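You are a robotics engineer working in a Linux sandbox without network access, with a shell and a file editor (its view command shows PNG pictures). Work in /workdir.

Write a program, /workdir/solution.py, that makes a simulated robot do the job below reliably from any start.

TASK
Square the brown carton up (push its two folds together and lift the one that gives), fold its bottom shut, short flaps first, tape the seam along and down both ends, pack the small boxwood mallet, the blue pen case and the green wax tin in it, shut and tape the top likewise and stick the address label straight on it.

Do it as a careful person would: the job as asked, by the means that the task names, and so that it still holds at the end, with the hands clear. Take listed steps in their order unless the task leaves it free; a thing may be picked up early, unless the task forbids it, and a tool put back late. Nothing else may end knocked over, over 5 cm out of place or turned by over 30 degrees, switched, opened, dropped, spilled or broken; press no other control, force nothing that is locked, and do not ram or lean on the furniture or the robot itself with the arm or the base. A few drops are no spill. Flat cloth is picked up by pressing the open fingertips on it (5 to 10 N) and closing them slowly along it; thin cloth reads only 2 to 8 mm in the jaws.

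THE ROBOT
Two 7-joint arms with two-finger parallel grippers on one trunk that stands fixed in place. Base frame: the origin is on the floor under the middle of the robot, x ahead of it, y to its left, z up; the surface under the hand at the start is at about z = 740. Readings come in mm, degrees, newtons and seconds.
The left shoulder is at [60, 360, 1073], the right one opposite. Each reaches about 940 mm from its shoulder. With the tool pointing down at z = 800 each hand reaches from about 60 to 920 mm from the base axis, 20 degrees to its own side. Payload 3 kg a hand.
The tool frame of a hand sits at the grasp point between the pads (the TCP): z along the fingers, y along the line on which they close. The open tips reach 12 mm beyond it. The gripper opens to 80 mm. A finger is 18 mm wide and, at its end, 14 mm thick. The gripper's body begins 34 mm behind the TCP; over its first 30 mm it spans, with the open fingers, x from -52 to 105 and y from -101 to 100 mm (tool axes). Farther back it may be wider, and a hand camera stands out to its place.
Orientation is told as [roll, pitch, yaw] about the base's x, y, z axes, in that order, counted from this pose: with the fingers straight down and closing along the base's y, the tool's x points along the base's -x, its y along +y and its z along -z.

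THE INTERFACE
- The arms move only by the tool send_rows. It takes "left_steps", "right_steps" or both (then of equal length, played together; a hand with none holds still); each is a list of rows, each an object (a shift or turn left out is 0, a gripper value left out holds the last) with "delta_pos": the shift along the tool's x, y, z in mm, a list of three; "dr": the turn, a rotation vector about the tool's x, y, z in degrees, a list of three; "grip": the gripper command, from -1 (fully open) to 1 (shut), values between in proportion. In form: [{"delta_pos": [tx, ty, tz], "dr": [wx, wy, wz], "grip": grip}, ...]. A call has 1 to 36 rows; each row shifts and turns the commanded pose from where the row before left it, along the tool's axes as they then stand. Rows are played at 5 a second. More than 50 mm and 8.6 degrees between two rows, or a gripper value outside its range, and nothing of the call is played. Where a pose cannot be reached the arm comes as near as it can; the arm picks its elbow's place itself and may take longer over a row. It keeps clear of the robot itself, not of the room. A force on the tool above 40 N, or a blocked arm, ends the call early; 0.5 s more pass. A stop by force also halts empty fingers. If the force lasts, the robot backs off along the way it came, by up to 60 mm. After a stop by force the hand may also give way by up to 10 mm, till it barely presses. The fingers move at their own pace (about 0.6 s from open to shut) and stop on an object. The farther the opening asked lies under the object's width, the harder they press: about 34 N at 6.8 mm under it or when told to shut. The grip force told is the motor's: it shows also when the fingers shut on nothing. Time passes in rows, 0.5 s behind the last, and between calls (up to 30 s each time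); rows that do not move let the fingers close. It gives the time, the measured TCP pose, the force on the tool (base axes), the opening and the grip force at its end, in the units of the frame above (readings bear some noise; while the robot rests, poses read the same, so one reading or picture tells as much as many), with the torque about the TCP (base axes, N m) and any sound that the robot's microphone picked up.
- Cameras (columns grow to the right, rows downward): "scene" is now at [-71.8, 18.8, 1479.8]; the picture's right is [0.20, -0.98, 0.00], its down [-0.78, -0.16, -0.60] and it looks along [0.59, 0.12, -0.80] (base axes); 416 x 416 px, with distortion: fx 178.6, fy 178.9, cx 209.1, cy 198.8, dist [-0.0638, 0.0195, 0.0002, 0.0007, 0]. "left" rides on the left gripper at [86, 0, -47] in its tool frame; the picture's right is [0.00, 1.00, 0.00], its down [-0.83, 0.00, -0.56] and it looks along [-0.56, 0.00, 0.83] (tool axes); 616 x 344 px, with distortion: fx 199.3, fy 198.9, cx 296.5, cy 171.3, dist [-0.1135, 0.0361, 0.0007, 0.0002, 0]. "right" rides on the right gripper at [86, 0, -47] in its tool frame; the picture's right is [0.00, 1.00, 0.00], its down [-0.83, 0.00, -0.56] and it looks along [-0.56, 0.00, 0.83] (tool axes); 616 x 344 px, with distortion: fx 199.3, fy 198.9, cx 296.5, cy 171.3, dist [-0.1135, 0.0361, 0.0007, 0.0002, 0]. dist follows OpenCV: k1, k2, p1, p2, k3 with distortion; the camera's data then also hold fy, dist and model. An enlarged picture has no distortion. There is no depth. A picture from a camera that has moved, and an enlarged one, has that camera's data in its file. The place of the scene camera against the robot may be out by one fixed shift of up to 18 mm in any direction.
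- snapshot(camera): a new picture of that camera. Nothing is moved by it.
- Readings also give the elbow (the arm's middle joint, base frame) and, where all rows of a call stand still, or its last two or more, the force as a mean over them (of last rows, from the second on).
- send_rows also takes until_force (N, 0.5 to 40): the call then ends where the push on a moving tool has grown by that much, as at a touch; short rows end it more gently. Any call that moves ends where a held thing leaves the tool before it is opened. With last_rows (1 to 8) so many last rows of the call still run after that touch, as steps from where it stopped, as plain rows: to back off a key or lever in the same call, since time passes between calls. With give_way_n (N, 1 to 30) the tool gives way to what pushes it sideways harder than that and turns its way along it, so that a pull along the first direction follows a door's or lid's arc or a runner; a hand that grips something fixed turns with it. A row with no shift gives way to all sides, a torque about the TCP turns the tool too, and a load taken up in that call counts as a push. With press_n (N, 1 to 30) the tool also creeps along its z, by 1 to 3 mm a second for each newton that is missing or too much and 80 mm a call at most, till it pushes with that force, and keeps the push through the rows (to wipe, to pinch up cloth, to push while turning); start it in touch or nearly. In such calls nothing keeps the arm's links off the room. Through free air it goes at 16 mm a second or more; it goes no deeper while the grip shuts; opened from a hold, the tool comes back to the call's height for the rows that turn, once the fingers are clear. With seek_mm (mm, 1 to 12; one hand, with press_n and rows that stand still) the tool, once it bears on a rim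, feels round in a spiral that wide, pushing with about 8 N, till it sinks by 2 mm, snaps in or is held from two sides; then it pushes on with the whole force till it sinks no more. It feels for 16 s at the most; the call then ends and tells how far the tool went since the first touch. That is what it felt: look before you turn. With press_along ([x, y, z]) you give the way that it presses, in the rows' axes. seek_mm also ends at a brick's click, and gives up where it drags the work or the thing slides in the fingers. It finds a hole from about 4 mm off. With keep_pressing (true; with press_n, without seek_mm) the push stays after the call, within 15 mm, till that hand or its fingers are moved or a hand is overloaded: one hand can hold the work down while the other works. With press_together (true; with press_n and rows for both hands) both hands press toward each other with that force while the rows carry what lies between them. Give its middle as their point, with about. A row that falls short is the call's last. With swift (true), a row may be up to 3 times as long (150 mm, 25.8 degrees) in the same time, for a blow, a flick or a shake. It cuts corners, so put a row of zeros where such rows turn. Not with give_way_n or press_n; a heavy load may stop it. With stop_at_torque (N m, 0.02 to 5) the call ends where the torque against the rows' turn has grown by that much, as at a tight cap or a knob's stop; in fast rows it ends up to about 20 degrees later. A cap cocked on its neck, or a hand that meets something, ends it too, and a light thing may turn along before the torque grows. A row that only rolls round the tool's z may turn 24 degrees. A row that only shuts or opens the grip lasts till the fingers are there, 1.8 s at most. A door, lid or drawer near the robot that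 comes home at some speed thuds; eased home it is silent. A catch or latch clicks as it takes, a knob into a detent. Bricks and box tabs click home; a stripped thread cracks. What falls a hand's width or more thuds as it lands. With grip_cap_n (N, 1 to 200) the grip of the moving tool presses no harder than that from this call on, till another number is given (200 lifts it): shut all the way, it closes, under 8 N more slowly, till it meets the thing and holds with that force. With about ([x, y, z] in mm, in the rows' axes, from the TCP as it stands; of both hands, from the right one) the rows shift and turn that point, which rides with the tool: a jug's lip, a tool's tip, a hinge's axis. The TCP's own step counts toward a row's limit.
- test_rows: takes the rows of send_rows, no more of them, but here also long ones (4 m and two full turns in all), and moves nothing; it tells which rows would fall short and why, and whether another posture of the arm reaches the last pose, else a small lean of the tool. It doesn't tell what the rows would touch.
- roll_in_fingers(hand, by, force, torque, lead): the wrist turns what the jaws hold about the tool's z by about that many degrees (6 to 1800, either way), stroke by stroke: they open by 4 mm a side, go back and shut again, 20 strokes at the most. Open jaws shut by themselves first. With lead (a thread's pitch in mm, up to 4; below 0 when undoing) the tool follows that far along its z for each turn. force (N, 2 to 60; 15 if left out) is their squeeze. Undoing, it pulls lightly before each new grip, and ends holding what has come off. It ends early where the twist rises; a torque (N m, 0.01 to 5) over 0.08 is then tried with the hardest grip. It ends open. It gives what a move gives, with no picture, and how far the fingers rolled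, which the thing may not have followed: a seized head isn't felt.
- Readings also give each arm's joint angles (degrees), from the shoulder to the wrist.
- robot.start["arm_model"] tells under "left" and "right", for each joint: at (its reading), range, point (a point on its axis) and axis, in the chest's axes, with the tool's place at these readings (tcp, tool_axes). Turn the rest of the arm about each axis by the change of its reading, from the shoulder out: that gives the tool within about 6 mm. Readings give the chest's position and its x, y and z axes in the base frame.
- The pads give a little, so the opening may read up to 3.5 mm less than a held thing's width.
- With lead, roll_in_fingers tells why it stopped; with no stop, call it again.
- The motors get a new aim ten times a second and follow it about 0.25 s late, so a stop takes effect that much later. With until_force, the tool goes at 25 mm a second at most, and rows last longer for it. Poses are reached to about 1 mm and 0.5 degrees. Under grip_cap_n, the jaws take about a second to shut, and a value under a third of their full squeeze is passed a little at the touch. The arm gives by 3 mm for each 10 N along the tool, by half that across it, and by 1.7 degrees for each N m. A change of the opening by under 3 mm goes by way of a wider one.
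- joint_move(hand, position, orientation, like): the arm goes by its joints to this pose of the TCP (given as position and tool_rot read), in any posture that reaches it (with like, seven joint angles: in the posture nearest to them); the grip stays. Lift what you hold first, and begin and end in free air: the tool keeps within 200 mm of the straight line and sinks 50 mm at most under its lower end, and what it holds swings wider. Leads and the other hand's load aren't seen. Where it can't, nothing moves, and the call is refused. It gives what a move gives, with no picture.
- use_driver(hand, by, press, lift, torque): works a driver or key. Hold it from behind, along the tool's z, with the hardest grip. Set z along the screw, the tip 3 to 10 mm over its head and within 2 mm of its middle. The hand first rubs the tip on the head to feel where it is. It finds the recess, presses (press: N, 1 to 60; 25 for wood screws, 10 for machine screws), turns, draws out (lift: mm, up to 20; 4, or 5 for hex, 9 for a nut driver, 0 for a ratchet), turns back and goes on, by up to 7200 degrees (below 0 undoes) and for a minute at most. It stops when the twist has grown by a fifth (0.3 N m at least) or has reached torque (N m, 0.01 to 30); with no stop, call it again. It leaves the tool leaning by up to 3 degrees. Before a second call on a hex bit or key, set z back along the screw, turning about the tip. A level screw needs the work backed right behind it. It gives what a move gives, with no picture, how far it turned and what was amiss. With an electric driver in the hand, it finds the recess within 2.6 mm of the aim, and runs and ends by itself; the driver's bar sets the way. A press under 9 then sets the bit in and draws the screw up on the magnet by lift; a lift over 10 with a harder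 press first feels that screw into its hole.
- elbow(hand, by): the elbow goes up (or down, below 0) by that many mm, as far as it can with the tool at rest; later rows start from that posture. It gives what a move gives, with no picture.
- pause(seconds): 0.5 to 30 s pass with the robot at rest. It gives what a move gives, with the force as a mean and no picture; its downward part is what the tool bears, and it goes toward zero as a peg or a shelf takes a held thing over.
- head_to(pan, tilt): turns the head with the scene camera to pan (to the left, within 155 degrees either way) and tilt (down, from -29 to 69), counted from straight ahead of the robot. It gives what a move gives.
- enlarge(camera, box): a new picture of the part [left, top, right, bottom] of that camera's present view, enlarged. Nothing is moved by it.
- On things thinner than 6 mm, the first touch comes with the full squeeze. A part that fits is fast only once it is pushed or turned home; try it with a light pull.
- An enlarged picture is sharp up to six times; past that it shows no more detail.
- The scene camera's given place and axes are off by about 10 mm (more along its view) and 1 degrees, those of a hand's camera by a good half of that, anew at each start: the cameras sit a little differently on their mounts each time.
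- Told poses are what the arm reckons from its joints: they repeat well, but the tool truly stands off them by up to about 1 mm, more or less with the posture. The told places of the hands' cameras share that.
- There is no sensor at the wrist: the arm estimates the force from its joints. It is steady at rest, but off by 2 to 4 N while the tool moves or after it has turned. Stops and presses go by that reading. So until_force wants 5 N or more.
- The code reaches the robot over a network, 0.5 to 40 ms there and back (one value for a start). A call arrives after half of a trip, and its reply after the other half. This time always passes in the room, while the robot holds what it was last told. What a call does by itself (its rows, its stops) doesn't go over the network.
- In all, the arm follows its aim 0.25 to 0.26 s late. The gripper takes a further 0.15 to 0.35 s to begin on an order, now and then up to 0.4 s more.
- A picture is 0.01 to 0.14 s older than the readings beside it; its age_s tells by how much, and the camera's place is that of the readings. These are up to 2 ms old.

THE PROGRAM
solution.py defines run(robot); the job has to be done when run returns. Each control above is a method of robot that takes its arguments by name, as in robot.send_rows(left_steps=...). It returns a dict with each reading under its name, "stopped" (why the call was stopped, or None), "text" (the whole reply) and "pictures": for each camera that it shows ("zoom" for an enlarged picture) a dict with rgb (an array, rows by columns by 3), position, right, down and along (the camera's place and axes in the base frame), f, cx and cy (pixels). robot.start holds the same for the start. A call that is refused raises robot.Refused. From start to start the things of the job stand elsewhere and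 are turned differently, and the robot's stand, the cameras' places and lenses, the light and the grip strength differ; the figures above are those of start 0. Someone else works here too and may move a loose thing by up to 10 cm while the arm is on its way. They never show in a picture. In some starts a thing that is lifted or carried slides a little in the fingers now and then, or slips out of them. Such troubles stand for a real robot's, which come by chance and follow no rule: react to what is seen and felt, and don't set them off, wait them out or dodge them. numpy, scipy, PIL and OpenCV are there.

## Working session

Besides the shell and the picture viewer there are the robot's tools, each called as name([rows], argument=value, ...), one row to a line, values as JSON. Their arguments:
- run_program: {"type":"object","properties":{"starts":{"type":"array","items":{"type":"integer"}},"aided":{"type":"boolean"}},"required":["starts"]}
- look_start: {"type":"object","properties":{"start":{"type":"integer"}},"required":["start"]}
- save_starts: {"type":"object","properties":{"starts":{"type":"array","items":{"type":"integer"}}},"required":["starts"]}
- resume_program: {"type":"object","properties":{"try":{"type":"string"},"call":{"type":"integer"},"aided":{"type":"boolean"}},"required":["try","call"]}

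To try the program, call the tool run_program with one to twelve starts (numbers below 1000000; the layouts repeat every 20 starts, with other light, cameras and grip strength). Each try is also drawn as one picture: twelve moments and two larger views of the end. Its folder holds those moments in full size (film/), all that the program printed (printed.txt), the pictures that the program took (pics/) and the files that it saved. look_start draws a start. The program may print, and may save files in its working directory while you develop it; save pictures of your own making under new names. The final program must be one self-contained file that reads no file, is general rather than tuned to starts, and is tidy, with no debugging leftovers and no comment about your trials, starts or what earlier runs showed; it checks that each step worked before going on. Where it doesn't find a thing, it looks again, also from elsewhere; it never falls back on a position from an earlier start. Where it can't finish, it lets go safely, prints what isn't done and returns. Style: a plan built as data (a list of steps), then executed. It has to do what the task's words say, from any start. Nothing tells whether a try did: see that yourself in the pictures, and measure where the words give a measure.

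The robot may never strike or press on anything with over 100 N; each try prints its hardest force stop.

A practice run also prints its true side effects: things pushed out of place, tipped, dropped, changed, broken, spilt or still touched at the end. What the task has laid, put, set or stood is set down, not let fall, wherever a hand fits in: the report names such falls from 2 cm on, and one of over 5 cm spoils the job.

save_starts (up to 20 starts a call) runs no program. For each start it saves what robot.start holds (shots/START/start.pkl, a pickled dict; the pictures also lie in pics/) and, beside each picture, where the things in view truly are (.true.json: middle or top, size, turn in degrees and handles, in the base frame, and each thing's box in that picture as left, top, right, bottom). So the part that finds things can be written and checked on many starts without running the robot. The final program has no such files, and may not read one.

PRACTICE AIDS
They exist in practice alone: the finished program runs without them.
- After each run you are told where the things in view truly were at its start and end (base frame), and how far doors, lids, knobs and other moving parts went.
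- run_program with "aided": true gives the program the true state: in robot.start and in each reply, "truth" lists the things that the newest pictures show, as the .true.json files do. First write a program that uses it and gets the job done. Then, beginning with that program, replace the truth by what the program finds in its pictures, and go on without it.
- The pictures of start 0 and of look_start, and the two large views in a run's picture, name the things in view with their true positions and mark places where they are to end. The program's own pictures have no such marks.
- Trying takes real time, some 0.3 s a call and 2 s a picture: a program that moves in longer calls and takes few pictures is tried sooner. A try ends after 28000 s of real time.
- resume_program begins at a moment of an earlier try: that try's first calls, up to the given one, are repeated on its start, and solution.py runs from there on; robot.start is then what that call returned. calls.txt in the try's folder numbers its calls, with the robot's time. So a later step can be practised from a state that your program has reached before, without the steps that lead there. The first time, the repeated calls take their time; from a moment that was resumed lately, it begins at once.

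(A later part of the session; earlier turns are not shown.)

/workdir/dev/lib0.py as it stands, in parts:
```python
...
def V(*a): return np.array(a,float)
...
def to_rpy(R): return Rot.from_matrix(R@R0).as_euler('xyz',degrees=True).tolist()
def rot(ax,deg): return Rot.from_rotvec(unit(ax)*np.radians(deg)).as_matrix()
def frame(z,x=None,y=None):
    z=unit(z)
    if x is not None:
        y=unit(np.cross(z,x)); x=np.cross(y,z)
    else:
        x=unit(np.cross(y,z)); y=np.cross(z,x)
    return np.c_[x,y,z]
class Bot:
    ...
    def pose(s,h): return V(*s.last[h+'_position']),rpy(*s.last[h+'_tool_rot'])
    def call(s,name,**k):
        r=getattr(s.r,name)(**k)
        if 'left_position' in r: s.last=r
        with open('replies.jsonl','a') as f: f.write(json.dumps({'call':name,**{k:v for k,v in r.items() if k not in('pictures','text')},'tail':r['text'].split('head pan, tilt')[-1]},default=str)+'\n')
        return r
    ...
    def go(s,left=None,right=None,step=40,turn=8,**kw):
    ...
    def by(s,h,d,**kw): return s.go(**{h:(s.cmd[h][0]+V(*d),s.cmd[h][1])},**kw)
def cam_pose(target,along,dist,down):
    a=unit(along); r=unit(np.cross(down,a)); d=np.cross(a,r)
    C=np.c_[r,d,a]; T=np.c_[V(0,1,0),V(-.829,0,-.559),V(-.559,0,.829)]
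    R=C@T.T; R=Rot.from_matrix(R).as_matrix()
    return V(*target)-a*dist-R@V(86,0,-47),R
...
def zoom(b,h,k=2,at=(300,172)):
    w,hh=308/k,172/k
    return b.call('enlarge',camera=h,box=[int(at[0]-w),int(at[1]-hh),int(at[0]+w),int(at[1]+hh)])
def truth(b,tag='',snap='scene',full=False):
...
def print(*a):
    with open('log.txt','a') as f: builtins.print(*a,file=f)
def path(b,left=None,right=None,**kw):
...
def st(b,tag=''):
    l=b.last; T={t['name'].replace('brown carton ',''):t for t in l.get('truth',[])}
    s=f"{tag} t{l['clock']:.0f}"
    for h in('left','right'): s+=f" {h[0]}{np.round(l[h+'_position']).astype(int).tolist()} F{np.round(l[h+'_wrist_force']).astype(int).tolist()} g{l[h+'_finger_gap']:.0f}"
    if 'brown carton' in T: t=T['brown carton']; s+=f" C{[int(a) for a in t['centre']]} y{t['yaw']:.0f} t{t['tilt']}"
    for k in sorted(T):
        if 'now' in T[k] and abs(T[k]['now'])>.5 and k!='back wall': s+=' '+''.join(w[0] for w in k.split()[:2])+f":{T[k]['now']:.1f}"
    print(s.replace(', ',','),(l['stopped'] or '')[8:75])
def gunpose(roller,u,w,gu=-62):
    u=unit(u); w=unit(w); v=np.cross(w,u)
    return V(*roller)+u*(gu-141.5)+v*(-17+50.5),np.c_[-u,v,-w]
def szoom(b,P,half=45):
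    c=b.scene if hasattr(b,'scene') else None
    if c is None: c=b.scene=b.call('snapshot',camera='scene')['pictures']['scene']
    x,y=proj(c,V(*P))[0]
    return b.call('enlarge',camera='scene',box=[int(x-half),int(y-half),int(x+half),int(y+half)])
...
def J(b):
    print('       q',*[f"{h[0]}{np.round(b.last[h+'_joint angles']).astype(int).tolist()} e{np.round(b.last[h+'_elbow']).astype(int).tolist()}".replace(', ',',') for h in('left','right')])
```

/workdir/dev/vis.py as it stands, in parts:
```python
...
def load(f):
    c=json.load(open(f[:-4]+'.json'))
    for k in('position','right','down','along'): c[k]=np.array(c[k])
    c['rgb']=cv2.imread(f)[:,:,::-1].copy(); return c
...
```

```bash
cd /workdir; cat runs/031_start0/log.txt | cut -c1-230; ls runs/031_start0 runs/031_start0/film; ls view; ls runs/004_start0/pics; cat runs/031_start0/printed.txt | tail -30
```

```text
ow: [273.9, -362.9, 1320.1]
chest position: [-0.0, 0.1, 1073.0]
chest axes: [[1.0, 0.0, -0.0001], [0.0, 1.0, 0.0], [0.0001, 0.0, 1.0]]
head pan, tilt: [11.6, 53.0]
stops so far: 1, the hardest at 40 N
       q l[-90,-12,139,132,-18,27,66] e[114,234,1369] r[-10,27,23,102,88,75,52] e[274,-363,1320]
 C[490.0, 31.0, 876.0] y-180.0 t90 bb:89.6 bw:90.3 fb:90.0 lb:89.7 lt:1.1 lw:89.7 rb:89.7 rt:0.0 rw:89.7 
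 t212 l[443,-60,944] F[1,1,20] g60 r[686,-57,1102] F[2,0,1] g22 C[490,30,876] y-180 t90 bb:90.3 fb:90.3 lb:90.0 lt:1.1 lw:89.7 rb:90.0 rw:89.7 
0 [685.7, -56.9, 1101.6] F [2.5, 0.3, 0.9] T [-0.08, 0.84, 0.38] 22.0 FL [1.2, 1.3, 19.8] [[490.0, 30.0, 876.0], [703.0, -56.0, 1041.0]] 
140 [663.9, -55.8, 1101.0] F [3.1, 1.1, 0.9] T [-0.19, 0.75, 0.41] 22.0 FL [0.2, 0.9, 19.3] [[490.0, 30.0, 876.0], [682.0, -55.0, 1040.0]] 
136 [660.0, -55.8, 1101.1] F [2.6, 1.7, 0.6] T [-0.07, 0.8, 0.43] 22.0 FL [0.6, 0.9, 19.2] [[490.0, 30.0, 876.0], [678.0, -55.0, 1041.0]] 
133 [657.3, -55.5, 1101.1] F [3.6, 1.0, 0.2] T [-0.07, 0.51, 0.4] 22.0 FL [0.8, 0.8, 20.5] [[490.0, 30.0, 876.0], [675.0, -55.0, 1041.0]] 
130 [655.0, -56.3, 1100.6] F [6.2, 1.2, 0.5] T [-0.02, 0.23, 0.48] 22.0 FL [0.9, 0.9, 20.4] [[490.0, 30.0, 876.0], [674.0, -55.0, 1041.0]] 
   NOTE heard: rip
127 [652.3, -56.5, 1101.2] F [7.3, 2.5, 0.6] T [-0.05, -0.12, 0.41] 22.0 FL [0.8, 0.8, 20.8] [[490.0, 30.0, 876.0], [672.0, -55.0, 1042.0]] 
-25 [652.9, -55.9, 1106.1] F [6.0, 0.7, -0.1] T [-0.02, 0.02, 0.39] 22.0 FL [1.3, 1.1, 20.8] [[490.0, 30.0, 876.0], [672.0, -55.0, 1046.0]] 
-15 [652.7, -56.7, 1116.2] F [6.5, 0.6, -1.1] T [0.12, 0.04, 0.48] 22.0 FL [0.4, 1.0, 20.6] [[490.0, 30.0, 876.0], [672.0, -56.0, 1056.0]] 
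   NOTE heard: rip
-5 [652.6, -56.3, 1125.6] F [6.6, -0.2, -0.5] T [0.0, -0.03, 0.42] 22.0 FL [1.1, 1.5, 20.2] [[490.0, 30.0, 876.0], [672.0, -56.0, 1066.0]] 
   NOTE heard: rip
0 [652.0, -55.3, 1133.3] F [5.7, 2.2, 3.0] T [-0.03, 0.42, 0.57] 22.0 FL [1.4, 0.6, 19.8] [[490.0, 30.0, 876.0], [671.0, -55.0, 1073.0]] 
30 [651.2, -55.6, 1138.0] F [1.9, 2.1, 1.0] T [-0.07, 0.81, 0.42] 22.0 FL [1.7, 1.4, 19.7] [[490.0, 30.0, 876.0], [669.0, -55.0, 1078.0]] 
60 [649.0, -56.0, 1141.4] F [3.5, -0.7, 0.1] T [0.04, 0.82, 0.6] 22.0 FL [1.6, 1.0, 20.0] [[490.0, 30.0, 876.0], [667.0, -55.0, 1081.0]] 
90 [645.9, -55.6, 1143.0] F [3.6, 1.4, 0.1] T [0.02, 0.88, 0.6] 22.0 FL [1.9, 1.0, 19.3] [[490.0, 30.0, 876.0], [664.0, -54.0, 1083.0]] 
110 [633.8, -56.1, 1142.4] F [2.9, 0.6, 2.0] T [0.11, 0.83, 0.44] 22.0 FL [1.2, 0.9, 18.9] [[490.0, 30.0, 876.0], [651.0, -55.0, 1082.0]] 
95 [619.1, -56.0, 1142.3] F [3.6, 0.7, 2.6] T [0.13, 0.9, 0.57] 22.0 FL [0.8, 1.1, 19.0] [[490.0, 30.0, 876.0], [637.0, -55.0, 1082.0]] 
   NOTE heard: rip
80 [603.9, -56.0, 1142.3] F [3.0, 1.9, 4.1] T [0.11, 0.91, 0.55] 22.0 FL [1.7, 0.8, 18.8] [[490.0, 30.0, 876.0], [621.0, -55.0, 1082.0]] 
   NOTE heard: rip
65 [588.9, -55.8, 1142.5] F [3.4, 0.5, 3.7] T [0.02, 0.84, 0.56] 22.0 FL [0.8, 1.0, 19.4] [[490.0, 30.0, 876.0], [606.0, -55.0, 1082.0]] 
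20 [588.6, -55.8, 1150.3] F [2.0, 2.0, -0.1] T [0.05, 0.75, 0.39] 22.0 FL [0.7, 0.7, 19.4] [[490.0, 30.0, 876.0], [606.0, -55.0, 1090.0]] 
30 [589.2, -55.5, 1161.5] F [2.1, 0.7, -0.5] T [0.05, 0.76, 0.43] 22.0 FL [0.6, 0.3, 20.0] [[490.0, 30.0, 876.0], [607.0, -54.0, 1101.0]] 
45 [589.1, -56.4, 1176.2] F [1.8, 1.5, 0.7] T [0.05, 0.76, 0.38] 22.0 FL [0.9, 0.2, 20.1] [[490.0, 30.0, 876.0], [607.0, -55.0, 1116.0]] 
60 [589.1, -55.9, 1191.0] F [3.7, 1.1, -0.4] T [0.12, 0.76, 0.54] 22.0 FL [1.7, 0.4, 19.6] [[490.0, 30.0, 876.0], [607.0, -55.0, 1131.0]] 
runs/031_start0:
calls.txt
film
film.png
log.txt
pics
printed.txt
replies.jsonl
solution.py

runs/031_start0/film:
00_135s.png
01_145s.png
02_153s.png
03_163s.png
04_179s.png
05_188s.png
06_209s.png
07_209s.png
08_221s.png
09_225s.png
10_237s.png
11_241s.png
a.png
m.png
000_left.json
000_left.png
000_right.json
000_right.png
000_scene.json
000_scene.png
002_zoom.json
002_zoom.png
005_zoom.json
005_zoom.png
007_zoom.json
007_zoom.png
009_zoom.json
009_zoom.png
013_zoom.json
013_zoom.png
015_zoom.json
015_zoom.png
019_zoom.json
019_zoom.png
022_zoom.json
022_zoom.png
025_zoom.json
025_zoom.png
Traceback (most recent call last):
  File "solution.py", line 135, in run
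    szoom(b,C+V(100,0,0),40); zoom(b,'right',1)
                              ~~~~^^^^^^^^^^^^^
  File "solution.py", line 55, in zoom
    return b.call('enlarge',camera=h,box=[int(at[0]-w),int(at[1]-hh),int(at[0]+w),int(at[1]+hh)])
           ~~~~~~^^^^^^^^^^^^^^^^^^^^^^^^^^^^^^^^^^^^^^^^^^^^^^^^^^^^^^^^^^^^^^^^^^^^^^^^^^^^^^^^
  File "solution.py", line 21, in call
    r=getattr(s.r,name)(**k)
Refused: -8 is not a number from 0 to 616
```

View /workdir/start0/pics/000_scene.png

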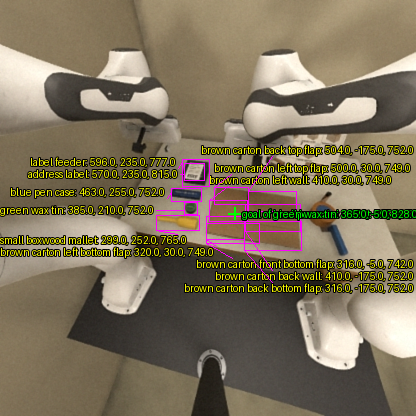

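```bash
cd /workdir; cat dev/lib0.py > solution.py; cat >> solution.py <<'E'
def run(robot):
    b=Bot(robot); Z=V(0,0,1); Y=V(0,1,0); X=V(1,0,0); W=-Y
    C=V(490.5,-56.5,927)
    truth(b)
    b.by('left',(-10,0,30),step=5); st(b)
    b.by('left',(-30,0,70)); st(b)
    b.by('left',(0,200,20)); st(b); J(b)
    p,R=cam_pose(C+V(90,0,20),V(0.1,-1,-.6),230,-Z)
    print(p,to_rpy(R))
    p,R=cam_pose(C+V(90,0,20),V(0.1,-1,-.9),230,Z)
    print(p,to_rpy(R))
    b.go(left=(p,R)); st(b); J(b)
    zoom(b,'left',2)
    szoom(b,C+V(60,0,0),40)
    truth(b,full=True)
E
```

```text
(no output)
```

resume_program(try="031_start0", call=122, aided=true)

```text
start 0: the program ran to its end; ended at 250 s after 9 calls; force stops 0; side effects: order gun is still touched; picture: runs/032_start0/film.png
truly, at the start (base frame, mm): brown carton middle [410.0, -5.0, 742.0], turned -90.0 degrees; small boxwood mallet middle [299.0, 252.0, 765.0], turned 0.0 degrees; brown carton inside top [365.0, -5.0, 828.0], turned -90.0 degrees; blue pen case middle [463.0, 255.0, 752.0], turned -88.0 degrees; green wax tin middle [385.0, 210.0, 752.0], turned -90.0 degrees; address label middle [570.0, 235.0, 815.0], turned -90.0 degrees; brown carton left wall middle [410.0, 30.0, 749.0], turned to 2.0 degrees (shut 90.0, open 0.0); brown carton left bottom flap middle [320.0, 30.0, 749.0], turned to 0.0 degrees (shut 90.0, open 0.0); brown carton left top flap middle [500.0, 30.0, 749.0], turned to 0.0 degrees (shut 90.0, open 0.0); brown carton front bottom flap middle [316.0, -5.0, 742.0], turned to 0.0 degrees (shut 90.0, open 0.0); brown carton front top flap middle [504.0, -5.0, 742.0], turned to 0.0 degrees (shut 90.0, open 0.0); brown carton back wall middle [410.0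, -175.0, 752.0], turned to 178.0 degrees (shut 90.0, open 0.0); label feeder middle [596.0, 235.0, 777.0], turned -90.0 degrees; brown carton back bottom flap middle [316.0, -175.0, 752.0], turned to 0.0 degrees (shut 90.0, open 0.0); brown carton back top flap middle [504.0, -175.0, 752.0], turned to 0.0 degrees (shut 90.0, open 0.0)
truly, at the end (base frame, mm): brown carton middle [488.0, 31.0, 876.0], turned -180.0 degrees; small boxwood mallet middle [299.0, 252.0, 765.0], turned 0.0 degrees; brown carton inside top [488.0, -56.0, 921.0], turned -180.0 degrees; blue pen case middle [463.0, 255.0, 752.0], turned -88.0 degrees; green wax tin middle [385.0, 210.0, 752.0], turned -90.0 degrees; address label middle [571.0, 263.0, 815.0], turned -101.0 degrees; blue tape gun middle [606.0, -53.0, 1131.0], turned 129.0 degrees; brown carton left bottom flap middle [566.0, -56.0, 923.0], turned to 90.0 degrees (shut 90.0, open 0.0); brown carton front bottom flap middle [488.0, -13.0, 927.0], turned to 90.3 degrees (shut 90.0, open 0.0); brown carton back bottom flap middle [487.0, -100.0, 927.0], turned to 90.3 degrees (shut 90.0, open 0.0); brown carton left wall middle [609.0, -56.0, 876.0], turned to 89.7 degrees (shut 90.0, open 0.0); brown carton right bottom flap middle [409.0, -56.0, 923.0], turned to 90.0 degrees (shut 90.0, open 0.0); brown carton back wall middle [487.0, -143.0, 876.0], turned to 90.3 degrees (shut 90.0, open 0.0); brown carton right wall middle [365.0, -56.0, 876.0], turned to 89.7 degrees (shut 90.0, open 0.0); brown carton left top flap middle [608.0, -56.0, 787.0], turned to 1.1 degrees (shut 90.0, open 0.0); brown carton right top flap middle [365.0, -56.0, 787.0], turned to 0.0 degrees (shut 90.0, open 0.0)
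truly, parts that move: brown carton left wall turns from 90 (shut) to 0 (open) degrees: 2 at the start, 2 to 89.8 on the way, 89.7 at the end; brown carton left bottom flap turns from 90 (shut) to 0 (open) degrees: 0 at the start, 0 to 90 on the way, 90 at the end; brown carton left top flap turns from 90 (shut) to 0 (open) degrees: 0 at the start, 0 to 1.2 on the way, 1.1 at the end; brown carton front bottom flap turns from 90 (shut) to 0 (open) degrees: 0 at the start, 0 to 90.3 on the way, 90.3 at the end; brown carton front top flap turns from 90 (shut) to 0 (open) degrees: 0 at the start, 0 to 0 on the way, 0 at the end; brown carton back wall turns from 90 (shut) to 0 (open) degrees: 178 at the start, 90.2 to 178 on the way, 90.3 at the end; brown carton back bottom flap turns from 90 (shut) to 0 (open) degrees: 0 at the start, 0 to 90.3 on the way, 90.3 at the end; brown carton back top flap turns from 90 (shut) to 0 (open) degrees: 0 at the start, 0 to 2 on the way, 1.3 at the end
```

```bash
cd /workdir; dev/out 2
```

```text
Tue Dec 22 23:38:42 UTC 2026
 C[490, 30, 876] y-180 t90 bb:90.3 bt:2 bw:90.3 fb:90.3 lt:1.1 lw:89.7 rb:90 rt:0 rw:89.7 
   RESYNC left 9.4 0.2
 t243 l[431,-59,965] F[-1,1,1] g60 r[589,-56,1191] F[4,1,1] g22 C[488,31,876] y-180 t90 bb:90.3 bt:1.3 fb:90.3 lt:1.1 lw:89.7 rb:90 rw:89.7 
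 t244 l[402,-60,1035] F[0,-1,0] g60 r[589,-56,1191] F[3,1,0] g22 C[488,31,876] y-180 t90 bb:90.3 bt:1.3 fb:90.3 lt:1.1 lw:89.7 rb:90 rw:89.7 
   NOTE hardest press of base, trunk or arm so far: 43 N
 t247 l[400,75,1046] F[0,1,1] g60 r[588,-54,1191] F[3,1,0] g22 C[488,31,876] y-180 t90 bb:90.3 bt:1.3 fb:90.3 lt:1.1 lw:89.7 rb:90 rw:89.7 in row 6 (left hand): the arm was blocked (forearm on something out
       q l[-102,27,146,149,-42,46,72] e[88,448,1386] r[-12,4,25,120,96,79,56] e[160,-346,1384]
[565.9901724   88.59827602 981.61746515] [-179.99999999999952, 86.84610433414066, -84.28940686249989]
[ 572.89274494   19.57255059 1075.90892293] [0, -14.162450751422432, -84.28940686250034]
   NOTE hardest press of base, trunk or arm so far: 43 N
 t250 l[572,19,1076] F[2,-2,-3] g60 r[588,-54,1192] F[4,0,0] g22 C[488,31,876] y-180 t90 bb:90.3 bt:1.3 fb:90.3 lt:1.1 lw:89.7 rb:90 rw:89.7 
       q l[-41,32,82,110,-25,57,-35] e[246,413,1336] r[-12,4,25,120,96,79,56] e[160,-346,1384]
 C[488, 31, 876] y-180 t90 bb:90.3 bt:1.3 bw:90.3 fb:90.3 lb:90 lt:1.1 lw:89.7 rb:90 rw:89.7 
      brown carton {'centre': [488, 31, 876], 'yaw': -180, 'tilt': 90}
      small boxwood mallet {'centre': [299, 252, 765], 'yaw': 0, 'tilt': 91}
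      inside {'yaw': -180}
      blue pen case {'centre': [463, 255, 752], 'yaw': -88, 'tilt': 0}
      green wax tin {'centre': [385, 210, 752], 'yaw': -90, 'tilt': 0}
      address label {'centre': [571, 263, 815], 'yaw': -101, 'tilt': 0}
      blue tape gun {'centre': [606, -53, 1131], 'yaw': 129, 'tilt': 90, 'handles': [[589, -53, 1224]]}
      left bottom flap {'centre': [566, -56, 923], 'handles': [[531, -83, 923]], 'axis': [0, -1, 0], 'pivot': [609, -56, 923]}
      front bottom flap {'centre': [488, -13, 927], 'handles': [[527, -47, 927]], 'axis': [1, 0, 0], 'pivot': [488, 31, 927]}
      back bottom flap {'centre': [487, -100, 927], 'handles': [[448, -65, 927]], 'axis': [-1, 0, 0], 'pivot': [487, -143, 927]}
      left wall {'centre': [609, -56, 876], 'axis': [0, 0, 1], 'pivot': [607, -141, 876]}
      right bottom flap {'centre': [409, -56, 923], 'handles': [[443, -29, 923]], 'axis': [0, 1, 0], 'pivot': [365, -56, 923]}
      back wall {'centre': [487, -143, 876], 'axis': [0, 0, 1], 'pivot': [367, -141, 876]}
      right wall {'centre': [365, -56, 876], 'axis': [0, 0, 1], 'pivot': [368, 29, 876]}
      left top flap {'centre': [608, -56, 787], 'handles': [[608, -56, 752]], 'axis': [0, 1, 0], 'pivot': [609, -56, 830]}
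      back top flap {'centre': [487, -142, 783], 'handles': [[487, -141, 748]], 'axis': [1, 0, 0], 'pivot': [487, -143, 826]}
131 249.8 s snapshot
```

View /workdir/view/m.png

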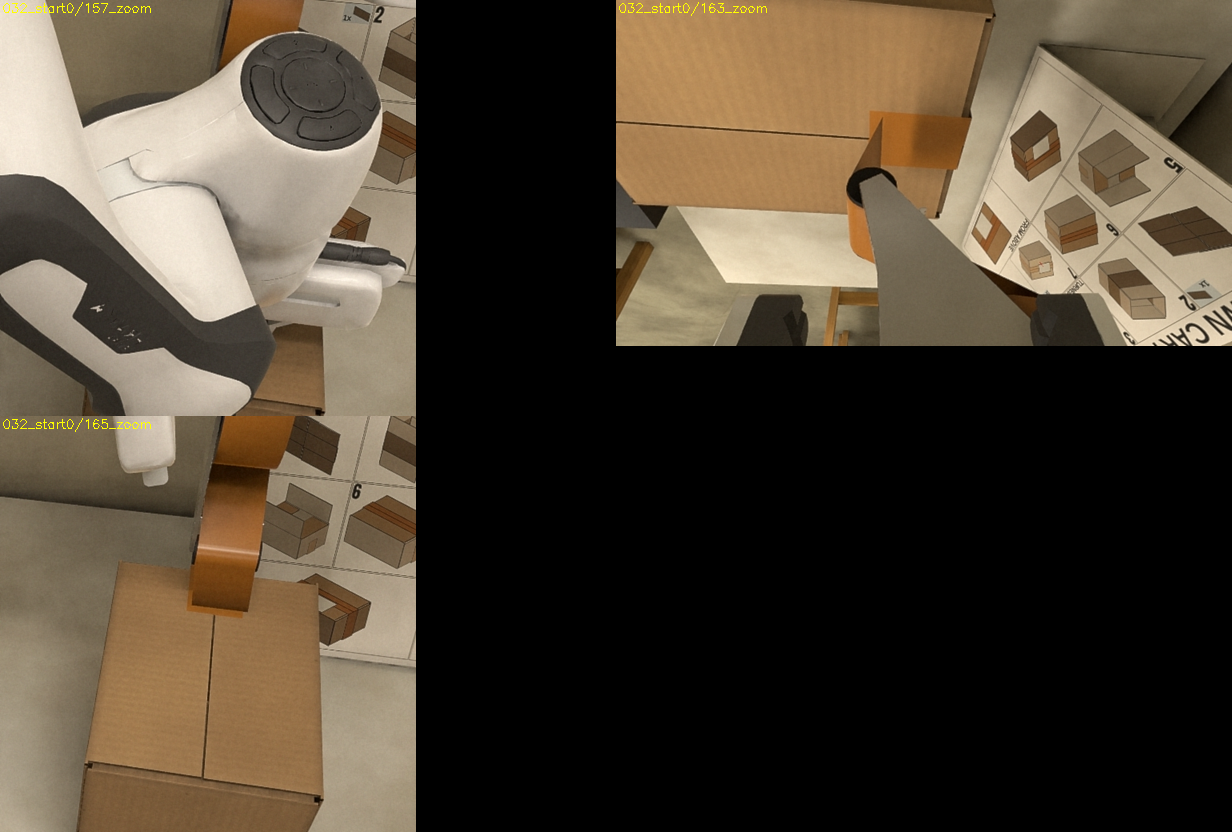

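```bash
cd /workdir
grep ' q ' runs/030_start0/log.txt; sed -n '92,125p' runs/031_start0/calls.txt | tr '\n' ';'; cat dev/kin.py; python3 -c "
import pickle,json
s=pickle.load(open('shots/0/start.pkl','rb'))
print(json.dumps(s['arm_model']['left']))"
```

```text
       q l[-10,28,54,119,-30,48,-27] e[258,326,1331] r[11,-5,-3,146,50,47,-120] e[112,-354,1395]
       q l[-28,-2,52,142,58,39,-112] e[127,322,1390] r[18,-4,4,142,54,41,-109] e[116,-335,1394]
       q l[-56,-32,95,116,35,66,23] e[33,171,1338] r[-23,14,12,114,81,97,51] e[211,-406,1359]
       q l[-52,-42,102,130,44,35,23] e[-16,132,1294] r[-23,14,12,114,81,97,51] e[211,-405,1359]
       q l[-52,-42,102,130,44,35,23] e[-16,132,1294] r[-10,27,23,102,89,75,52] e[274,-364,1320]
92 206.0 s send_rows;93 207.3 s send_rows;94 209.3 s elbow;95 209.3 s snapshot;96 210.1 s send_rows;97 211.6 s pause;98 212.9 s send_rows;99 214.2 s send_rows;100 215.5 s send_rows;101 216.9 s send_rows;102 218.2 s send_rows;103 220.7 s pause;104 222.0 s send_rows;105 223.3 s send_rows;106 224.7 s send_rows;107 224.7 s snapshot;108 224.7 s enlarge;109 226.0 s send_rows;110 227.3 s send_rows;111 228.7 s send_rows;112 230.0 s send_rows;113 231.5 s send_rows;114 233.0 s send_rows;115 234.6 s send_rows;116 236.1 s send_rows;117 236.1 s enlarge;118 237.4 s send_rows;119 238.7 s send_rows;120 240.0 s send_rows;121 241.4 s send_rows;122 241.4 s enlarge;import numpy as np, pickle
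from scipy.spatial.transform import Rotation as Rot
def rodr(a,t):
    K=np.array([[0,-a[2],a[1]],[a[2],0,-a[0]],[-a[1],a[0],0]]); return np.eye(3)+np.sin(t)*K+(1-np.cos(t))*K@K
def logR(R):
    v=np.array([R[2,1]-R[1,2],R[0,2]-R[2,0],R[1,0]-R[0,1]])/2; s=np.linalg.norm(v); c=(np.trace(R)-1)/2
    return v*np.arctan2(s,c)/s if s>1e-9 else v
class Arm:
    def __init__(s,m,chest=(0,0,1073)):
        s.at=np.array(m['at']); s.rng=np.array(m['range']); s.pt=np.array(m['point'])+chest
        s.ax=np.array(m['axis']); s.ax/=np.linalg.norm(s.ax,axis=1)[:,None]
        s.tcp=np.array(m['tcp'])+chest; s.R=Rot.from_matrix(np.array(m['tool_axes']).T).as_matrix()
    def fk(s,q):
        R=np.eye(3); t=np.zeros(3); P=[];A=[]
        for i in range(7):
            P.append(R@s.pt[i]+t); A.append(R@s.ax[i])
            r=rodr(s.ax[i],np.radians(q[i]-s.at[i])); t=t+R@(s.pt[i]-r@s.pt[i]); R=R@r
        return R@s.tcp+t,R@s.R,np.array(P),np.array(A)
    def jac(s,q):
        p,R,P,A=s.fk(q); return p,R,np.vstack([np.cross(A,p-P).T/1000,A.T])
    def ik(s,q,p,R,it=30,bias=None):
        q=np.array(q,float)
        for i in range(it):
            p0,R0,J=s.jac(q); e=np.r_[(p-p0)/1000,logR(R@R0.T)]
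            if np.abs(e).max()<1e-4: break
            free=np.ones(7)
            for k in range(3):
                Jf=J*free; d=np.degrees(Jf.T@np.linalg.solve(Jf@Jf.T+1e-5*np.eye(6),e))
                d*=min(1,8/max(np.abs(d).max(),1e-9))
                bad=((q+d<s.rng[:,0])|(q+d>s.rng[:,1]))&(free>0)
                if not bad.any(): break
                free[bad]=0
            q=np.clip(q+d,s.rng[:,0],s.rng[:,1])
        return q,np.linalg.norm(e[:3])*1000+np.degrees(np.linalg.norm(e[3:]))
    def line(s,q,p,R,n=None):
        p0,R0,_,_=s.fk(q); w=logR(R@R0.T); n=n or int(max(np.linalg.norm(p-p0)/20,np.degrees(np.linalg.norm(w))/4))+1
        for i in range(1,n+1): q,e=s.ik(q,p0+(p-p0)*i/n,Rot.from_rotvec(w*i/n).as_matrix()@R0)
        return q,e
    def margin(s,q): return np.minimum(q-s.rng[:,0],s.rng[:,1]-q)
S=pickle.load(open('/workdir/shots/0/start.pkl','rb'))
ARM={h:Arm(S['arm_model'][h]) for h in('left','right')}
{"at": [4.02, -35.57, 2.82, 151.39, 1.81, 64.37, 5.53], "range": [[-164.0, 164.0], [-99.0, 99.0], [-164.0, 164.0], [6.0, 174.0], [-164.0, 164.0], [-33.0, 179.0], [-209.0, 119.0]], "point": [[60.0, 360.0, 0.0], [60.0, 360.0, 0.0], [-123.3, 372.9, 257.0], [-56.8, 364.1, 305.0], [322.7, 324.9, 211.8], [322.7, 324.9, 211.8], [409.9, 316.4, 104.4]], "axis": [[0.0, 0.0, -1.0], [0.0701, 0.9975, 0.0], [0.5802, -0.0407, -0.8134], [0.1099, 0.9935, 0.0286], [-0.8958, 0.0865, 0.436], [0.0962, 0.9954, 0.0002], [0.0039, -0.0005, 1.0]], "slides": [false, false, false, false, false, false, false], "tcp": [409.5, 316.5, 4.4], "tool_axes": [[-1.0, -0.0001, 0.0039], [-0.0001, 1.0, 0.0005], [-0.0039, 0.0005, -1.0]]}
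```

```bash
cd /workdir; cat dev/lib0.py > solution.py; cat >> solution.py <<'E'
def run(robot):
    b=Bot(robot); Z=V(0,0,1); Y=V(0,1,0); X=V(1,0,0); W=-Y
    C=V(489.5,-56.5,927)
    def G(x,z,pitch,y=0): return gunpose(C+V(x,y,z),rot(W,-pitch)@X,W)
    def s(t): l=b.last; print(t,l['right_position'],'F',l['right_wrist_force'],'T',l['right_wrist_torque'],'FL',l['left_wrist_force'],[t['centre'] for t in l['truth'] if t['name'] in('brown carton','blue tape gun')],(l['stopped'] or '')[:20])
    truth(b); b.cmd['right']=G(66,11,90)
    b.by('left',(-10,0,30),step=5); b.by('left',(-20,0,50)); st(b)
    RL=rot(np.cross(Z,Y),35)@frame(-Z,x=Y)
    p=C+V(20,62,1.75)-RL@V(9,0,12)
    b.call('joint_move',hand='left',position=(p+V(-30,50,60)).tolist(),orientation=to_rpy(RL),like=[0,-2,24,142,58,39,-112]); b.cmd['left']=b.pose('left'); st(b); J(b)
    b.go(left=(p+Z*10,RL,-1)); b.go(left=(p-Z*4,RL),step=3); st(b)
    for x,pi in((40,80),(0,66),(-40,52),(-80,40),(-110,35),(-120,35)):
        b.go(right=G(x,10,pi),step=10,turn=2); s(x)
    J(b)
    for a in(20,45,70,90):
        t=np.radians(a); path(b,right=[G(-121-10*np.sin(t),10*np.cos(t),35)]*4); s(a)
    for z in(-15,-30,-50,-75):
        b.go(right=G(-130,z,35),step=5); s(z)
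    J(b); szoom(b,C+V(-100,0,0),40)
    for pi in(40,45,50,55,60,65):
        b.go(right=G(-131-max(0,27*np.sin(np.radians(pi))-11*np.cos(np.radians(pi))-12)*.5,-75,pi),turn=1.5); s(pi)
    szoom(b,C+V(-100,0,0),40)
    b.go(right=G(-150,-75,65),step=3); s('off')
    b.go(right=G(-170,-75,65),step=5); s('off'); szoom(b,C+V(-100,0,0),40)
    b.go(right=G(-170,-55,65,-40),step=10); s('off'); szoom(b,C+V(-100,0,0),40); zoom(b,'right',1.1)
E
```

```text
(no output)
```

resume_program(try="031_start0", call=116, aided=true)

```text
start 0: the program ran to its end; ended at 277 s after 35 calls; force stops 0; side effects: order box front bottom is still touched; order gun is still touched; picture: runs/033_start0/film.png
truly, at the start (base frame, mm): brown carton middle [410.0, -5.0, 742.0], turned -90.0 degrees; small boxwood mallet middle [299.0, 252.0, 765.0], turned 0.0 degrees; brown carton inside top [365.0, -5.0, 828.0], turned -90.0 degrees; blue pen case middle [463.0, 255.0, 752.0], turned -88.0 degrees; green wax tin middle [385.0, 210.0, 752.0], turned -90.0 degrees; address label middle [570.0, 235.0, 815.0], turned -90.0 degrees; brown carton left wall middle [410.0, 30.0, 749.0], turned to 2.0 degrees (shut 90.0, open 0.0); brown carton left bottom flap middle [320.0, 30.0, 749.0], turned to 0.0 degrees (shut 90.0, open 0.0); brown carton left top flap middle [500.0, 30.0, 749.0], turned to 0.0 degrees (shut 90.0, open 0.0); brown carton front bottom flap middle [316.0, -5.0, 742.0], turned to 0.0 degrees (shut 90.0, open 0.0); brown carton front top flap middle [504.0, -5.0, 742.0], turned to 0.0 degrees (shut 90.0, open 0.0); brown carton back wall middle [410.0, -175.0, 752.0], turned to 178.0 degrees (shut 90.0, open 0.0); label feeder middle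 [596.0, 235.0, 777.0], turned -90.0 degrees; brown carton back bottom flap middle [316.0, -175.0, 752.0], turned to 0.0 degrees (shut 90.0, open 0.0); brown carton back top flap middle [504.0, -175.0, 752.0], turned to 0.0 degrees (shut 90.0, open 0.0)
truly, at the end (base frame, mm): brown carton middle [489.0, 30.0, 876.0], turned -180.0 degrees; small boxwood mallet middle [299.0, 252.0, 765.0], turned 0.0 degrees; brown carton inside top [489.0, -57.0, 921.0], turned -180.0 degrees; blue pen case middle [463.0, 255.0, 752.0], turned -88.0 degrees; green wax tin middle [385.0, 210.0, 752.0], turned -90.0 degrees; address label middle [571.0, 263.0, 815.0], turned -101.0 degrees; brown carton front bottom flap middle [489.0, -13.0, 927.0], turned to 90.3 degrees (shut 90.0, open 0.0); blue tape gun middle [331.0, -97.0, 1055.0], turned 0.0 degrees; brown carton back bottom flap middle [488.0, -101.0, 927.0], turned to 90.3 degrees (shut 90.0, open 0.0); brown carton right bottom flap middle [410.0, -57.0, 923.0], turned to 90.0 degrees (shut 90.0, open 0.0); brown carton back wall middle [488.0, -144.0, 876.0], turned to 90.3 degrees (shut 90.0, open 0.0); brown carton right wall middle [367.0, -57.0, 876.0], turned to 89.7 degrees (shut 90.0, open 0.0); brown carton right top flap middle [367.0, -57.0, 786.0], turned to 0.0 degrees (shut 90.0, open 0.0); label feeder middle [596.0, 258.0, 777.0], turned -101.0 degrees; leaflet middle [809.0, -290.0, 873.0], turned -90.0 degrees
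truly, parts that move: brown carton left wall turns from 90 (shut) to 0 (open) degrees: 2 at the start, 2 to 89.8 on the way, 89.7 at the end; brown carton left bottom flap turns from 90 (shut) to 0 (open) degrees: 0 at the start, 0 to 0 on the way, 0 at the end; brown carton left top flap turns from 90 (shut) to 0 (open) degrees: 0 at the start, 0 to 1.2 on the way, 1.1 at the end; brown carton front bottom flap turns from 90 (shut) to 0 (open) degrees: 0 at the start, 0 to 90.3 on the way, 90.3 at the end; brown carton front top flap turns from 90 (shut) to 0 (open) degrees: 0 at the start, -0.2 to 0.2 on the way, -0.2 at the end; brown carton back wall turns from 90 (shut) to 0 (open) degrees: 178 at the start, 90.2 to 178 on the way, 90.3 at the end; brown carton back bottom flap turns from 90 (shut) to 0 (open) degrees: 0 at the start, 0 to 90.3 on the way, 90.3 at the end; brown carton back top flap turns from 90 (shut) to 0 (open) degrees: 0 at the start, 0 to 2 on the way, 1.8 at the end
```

```bash
cd /workdir; dev/out 4
```

```text
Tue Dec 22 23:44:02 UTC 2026
 C[490, 30, 876] y-180 t90 bb:90.3 bt:2 bw:90.3 fb:90.3 lt:1.1 lw:89.7 rb:90 rt:0 rw:89.7 
   RESYNC left 9.3 0.2
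 t239 l[411,-60,1015] F[1,0,1] g60 r[589,-56,1142] F[3,1,3] g22 C[489,30,876] y-180 t90 bb:90.3 bt:1.4 fb:90.3 lt:1.1 lw:89.7 rb:90 rw:89.7 
 t244 l[480,55,1004] F[3,-2,-1] g60 r[589,-56,1142] F[3,2,4] g22 C[489,30,876] y-180 t90 bb:90.2 bt:1.4 fb:90.2 lt:1.1 lw:89.7 rb:90 rw:89.7 
       q l[-2,-5,32,139,55,40,-101] e[102,317,1394] r[-12,8,25,122,95,78,50] e[182,-351,1376]
 t246 l[510,5,944] F[2,0,8] g80 r[589,-56,1142] F[4,1,4] g22 C[489,30,876] y-180 t90 bb:90.2 bt:1.5 fb:90.2 lt:1.1 lw:89.7 rb:90 rw:89.7 
   NOTE heard: rip
40 [527.2, -56.3, 1145.4] F [4.9, 1.7, 6.8] T [0.06, 0.56, 0.54] FL [1.9, -0.1, 7.9] [[489, 30, 876], [555, -55, 1089]] 
   NOTE heard: rip, rip
0 [437.5, -56.3, 1138.4] F [3.8, 2.1, 7.3] T [0.09, 0.2, 0.52] FL [1.7, -0.8, 8.7] [[489, 30, 876], [478, -55, 1090]] 
   NOTE heard: rip
-40 [350.2, -56.8, 1119.5] F [4.1, 1.3, 4.9] T [0.28, 0.24, 0.59] FL [1.2, -0.7, 9.1] [[489, 30, 876], [401, -56, 1082]] 
   NOTE heard: rip
-80 [276.1, -56.2, 1094.2] F [3.2, 1.6, 2.8] T [0.14, 0.44, 0.43] FL [3, -0.8, 8] [[489, 31, 876], [334, -55, 1069]] 
   NOTE heard: rip
   RESYNC right 9.7 0.8
-110 [241.1, -56.2, 1084.5] F [3.2, 1.9, 4.4] T [-0.02, 0.44, 0.52] FL [1.9, -0.9, 7.7] [[489, 30, 876], [301, -56, 1064]] 
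   RESYNC right 19.3 0.8
-120 [241, -56.2, 1084.4] F [3.6, 1.7, 4.2] T [-0.01, 0.39, 0.52] FL [1.6, -0.9, 7.9] [[489, 30, 876], [301, -56, 1064]] 
       q l[2,12,34,131,52,28,-101] e[191,310,1368] r[93,-73,-55,174,116,13,-44] e[141,-645,1210]
   RESYNC right 23.7 0.8
20 [241, -56.2, 1084.4] F [3.5, 2, 4.3] T [0.01, 0.41, 0.54] FL [1.7, -0.7, 8] [[489, 30, 876], [301, -56, 1064]] 
   RESYNC right 27.7 0.8
45 [241, -56.2, 1084.4] F [3.5, 1.9, 4.3] T [-0.01, 0.41, 0.52] FL [1.9, -0.9, 8] [[489, 30, 876], [301, -56, 1064]] 
   RESYNC right 31 0.8
70 [241, -56.2, 1084.4] F [3.6, 2.1, 4.4] T [-0.04, 0.42, 0.54] FL [1.9, -1, 7.9] [[489, 30, 876], [301, -56, 1064]] 
   RESYNC right 32.8 0.8
90 [241, -56.2, 1084.4] F [3.7, 2.1, 4.6] T [-0.04, 0.43, 0.54] FL [1.9, -0.9, 7.8] [[489, 30, 876], [301, -56, 1064]] 
   RESYNC right 40.3 0.7
-15 [240.8, -56.3, 1084.3] F [3.7, 1.9, 4.4] T [-0.03, 0.39, 0.52] FL [1.7, -0.4, 7.6] [[489, 30, 876], [301, -56, 1064]] 
   RESYNC right 51.6 0.7
-30 [240.7, -56.3, 1084.1] F [4, 2.5, 5] T [-0.07, 0.33, 0.57] FL [1.8, -0.7, 7.3] [[489, 30, 876], [301, -56, 1064]] 
   RESYNC right 69.2 0.7
-50 [240.7, -56.3, 1084.1] F [3.9, 2.1, 4.9] T [-0.08, 0.35, 0.56] FL [1.7, -0.5, 7.2] [[489, 30, 876], [301, -56, 1064]] 
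   RESYNC right 92.5 0.7
-75 [240.7, -56.3, 1084.1] F [4.1, 2.1, 4.7] T [-0.05, 0.34, 0.57] FL [1.6, -0.4, 7.4] [[489, 30, 876], [301, -56, 1064]] 
       q l[2,12,34,131,52,28,-101] e[191,310,1368] r[93,-73,-55,174,116,14,-44] e[141,-645,1210]
   RESYNC right 77.4 4.3
40 [240.7, -56.3, 1084.1] F [3.9, 2.2, 4.7] T [-0.04, 0.36, 0.55] FL [1.7, -0.3, 7.6] [[489, 30, 876], [301, -56, 1064]] 
   RESYNC right 64.6 9.3
45 [240.7, -56.3, 1084.1] F [4, 2.3, 4.4] T [-0.02, 0.35, 0.57] FL [1.7, -0.2, 7.5] [[489, 30, 876], [301, -56, 1064]] 
   NOTE heard: rip, rip
50 [252.1, -55.9, 1033.9] F [2, 1.5, 17] T [-0.06, -2.01, 0.68] FL [2, 1.5, 8.2] [[489, 30, 876], [316, -55, 1032]] 
55 [267.5, -56.5, 1042.7] F [3.7, -1, 17.4] T [-0.07, -2.21, 0.36] FL [2.9, 0.9, 6.2] [[489, 30, 876], [332, -56, 1038]] 
   NOTE heard: rip
60 [282.7, -55.6, 1050.2] F [1.6, 1.5, 21.5] T [0.19, -2.5, 0.73] FL [4.7, -3.5, 5.9] [[489, 30, 876], [348, -55, 1042]] 
   NOTE heard: rip
   RESYNC right 5.6 6.4
65 [298.9, -55.9, 1056.2] F [0.4, 2.9, 24.3] T [0.16, -2.87, 0.66] FL [4.2, -2.8, 6.1] [[489, 30, 876], [364, -56, 1046]] 
off [284.5, -55.8, 1054.4] F [5.8, 0.5, 27.4] T [-0.25, -3.9, 0.34] FL [1.6, -0.4, 10] [[489, 30, 876], [352, -56, 1044]] 
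   NOTE heard: rip
off [265, -56, 1055.4] F [6.3, 0, 23.6] T [0.05, -3.77, 0.43] FL [1, -0.2, 8.5] [[489, 30, 876], [332, -56, 1045]] 
off [265.7, -96.7, 1071.5] F [2.4, 3.4, 11.2] T [0.28, -0.99, 0.68] FL [1.9, -1.4, 9.7] [[489, 30, 876], [332, -97, 1055]] 
151 276.5 s enlarge
```

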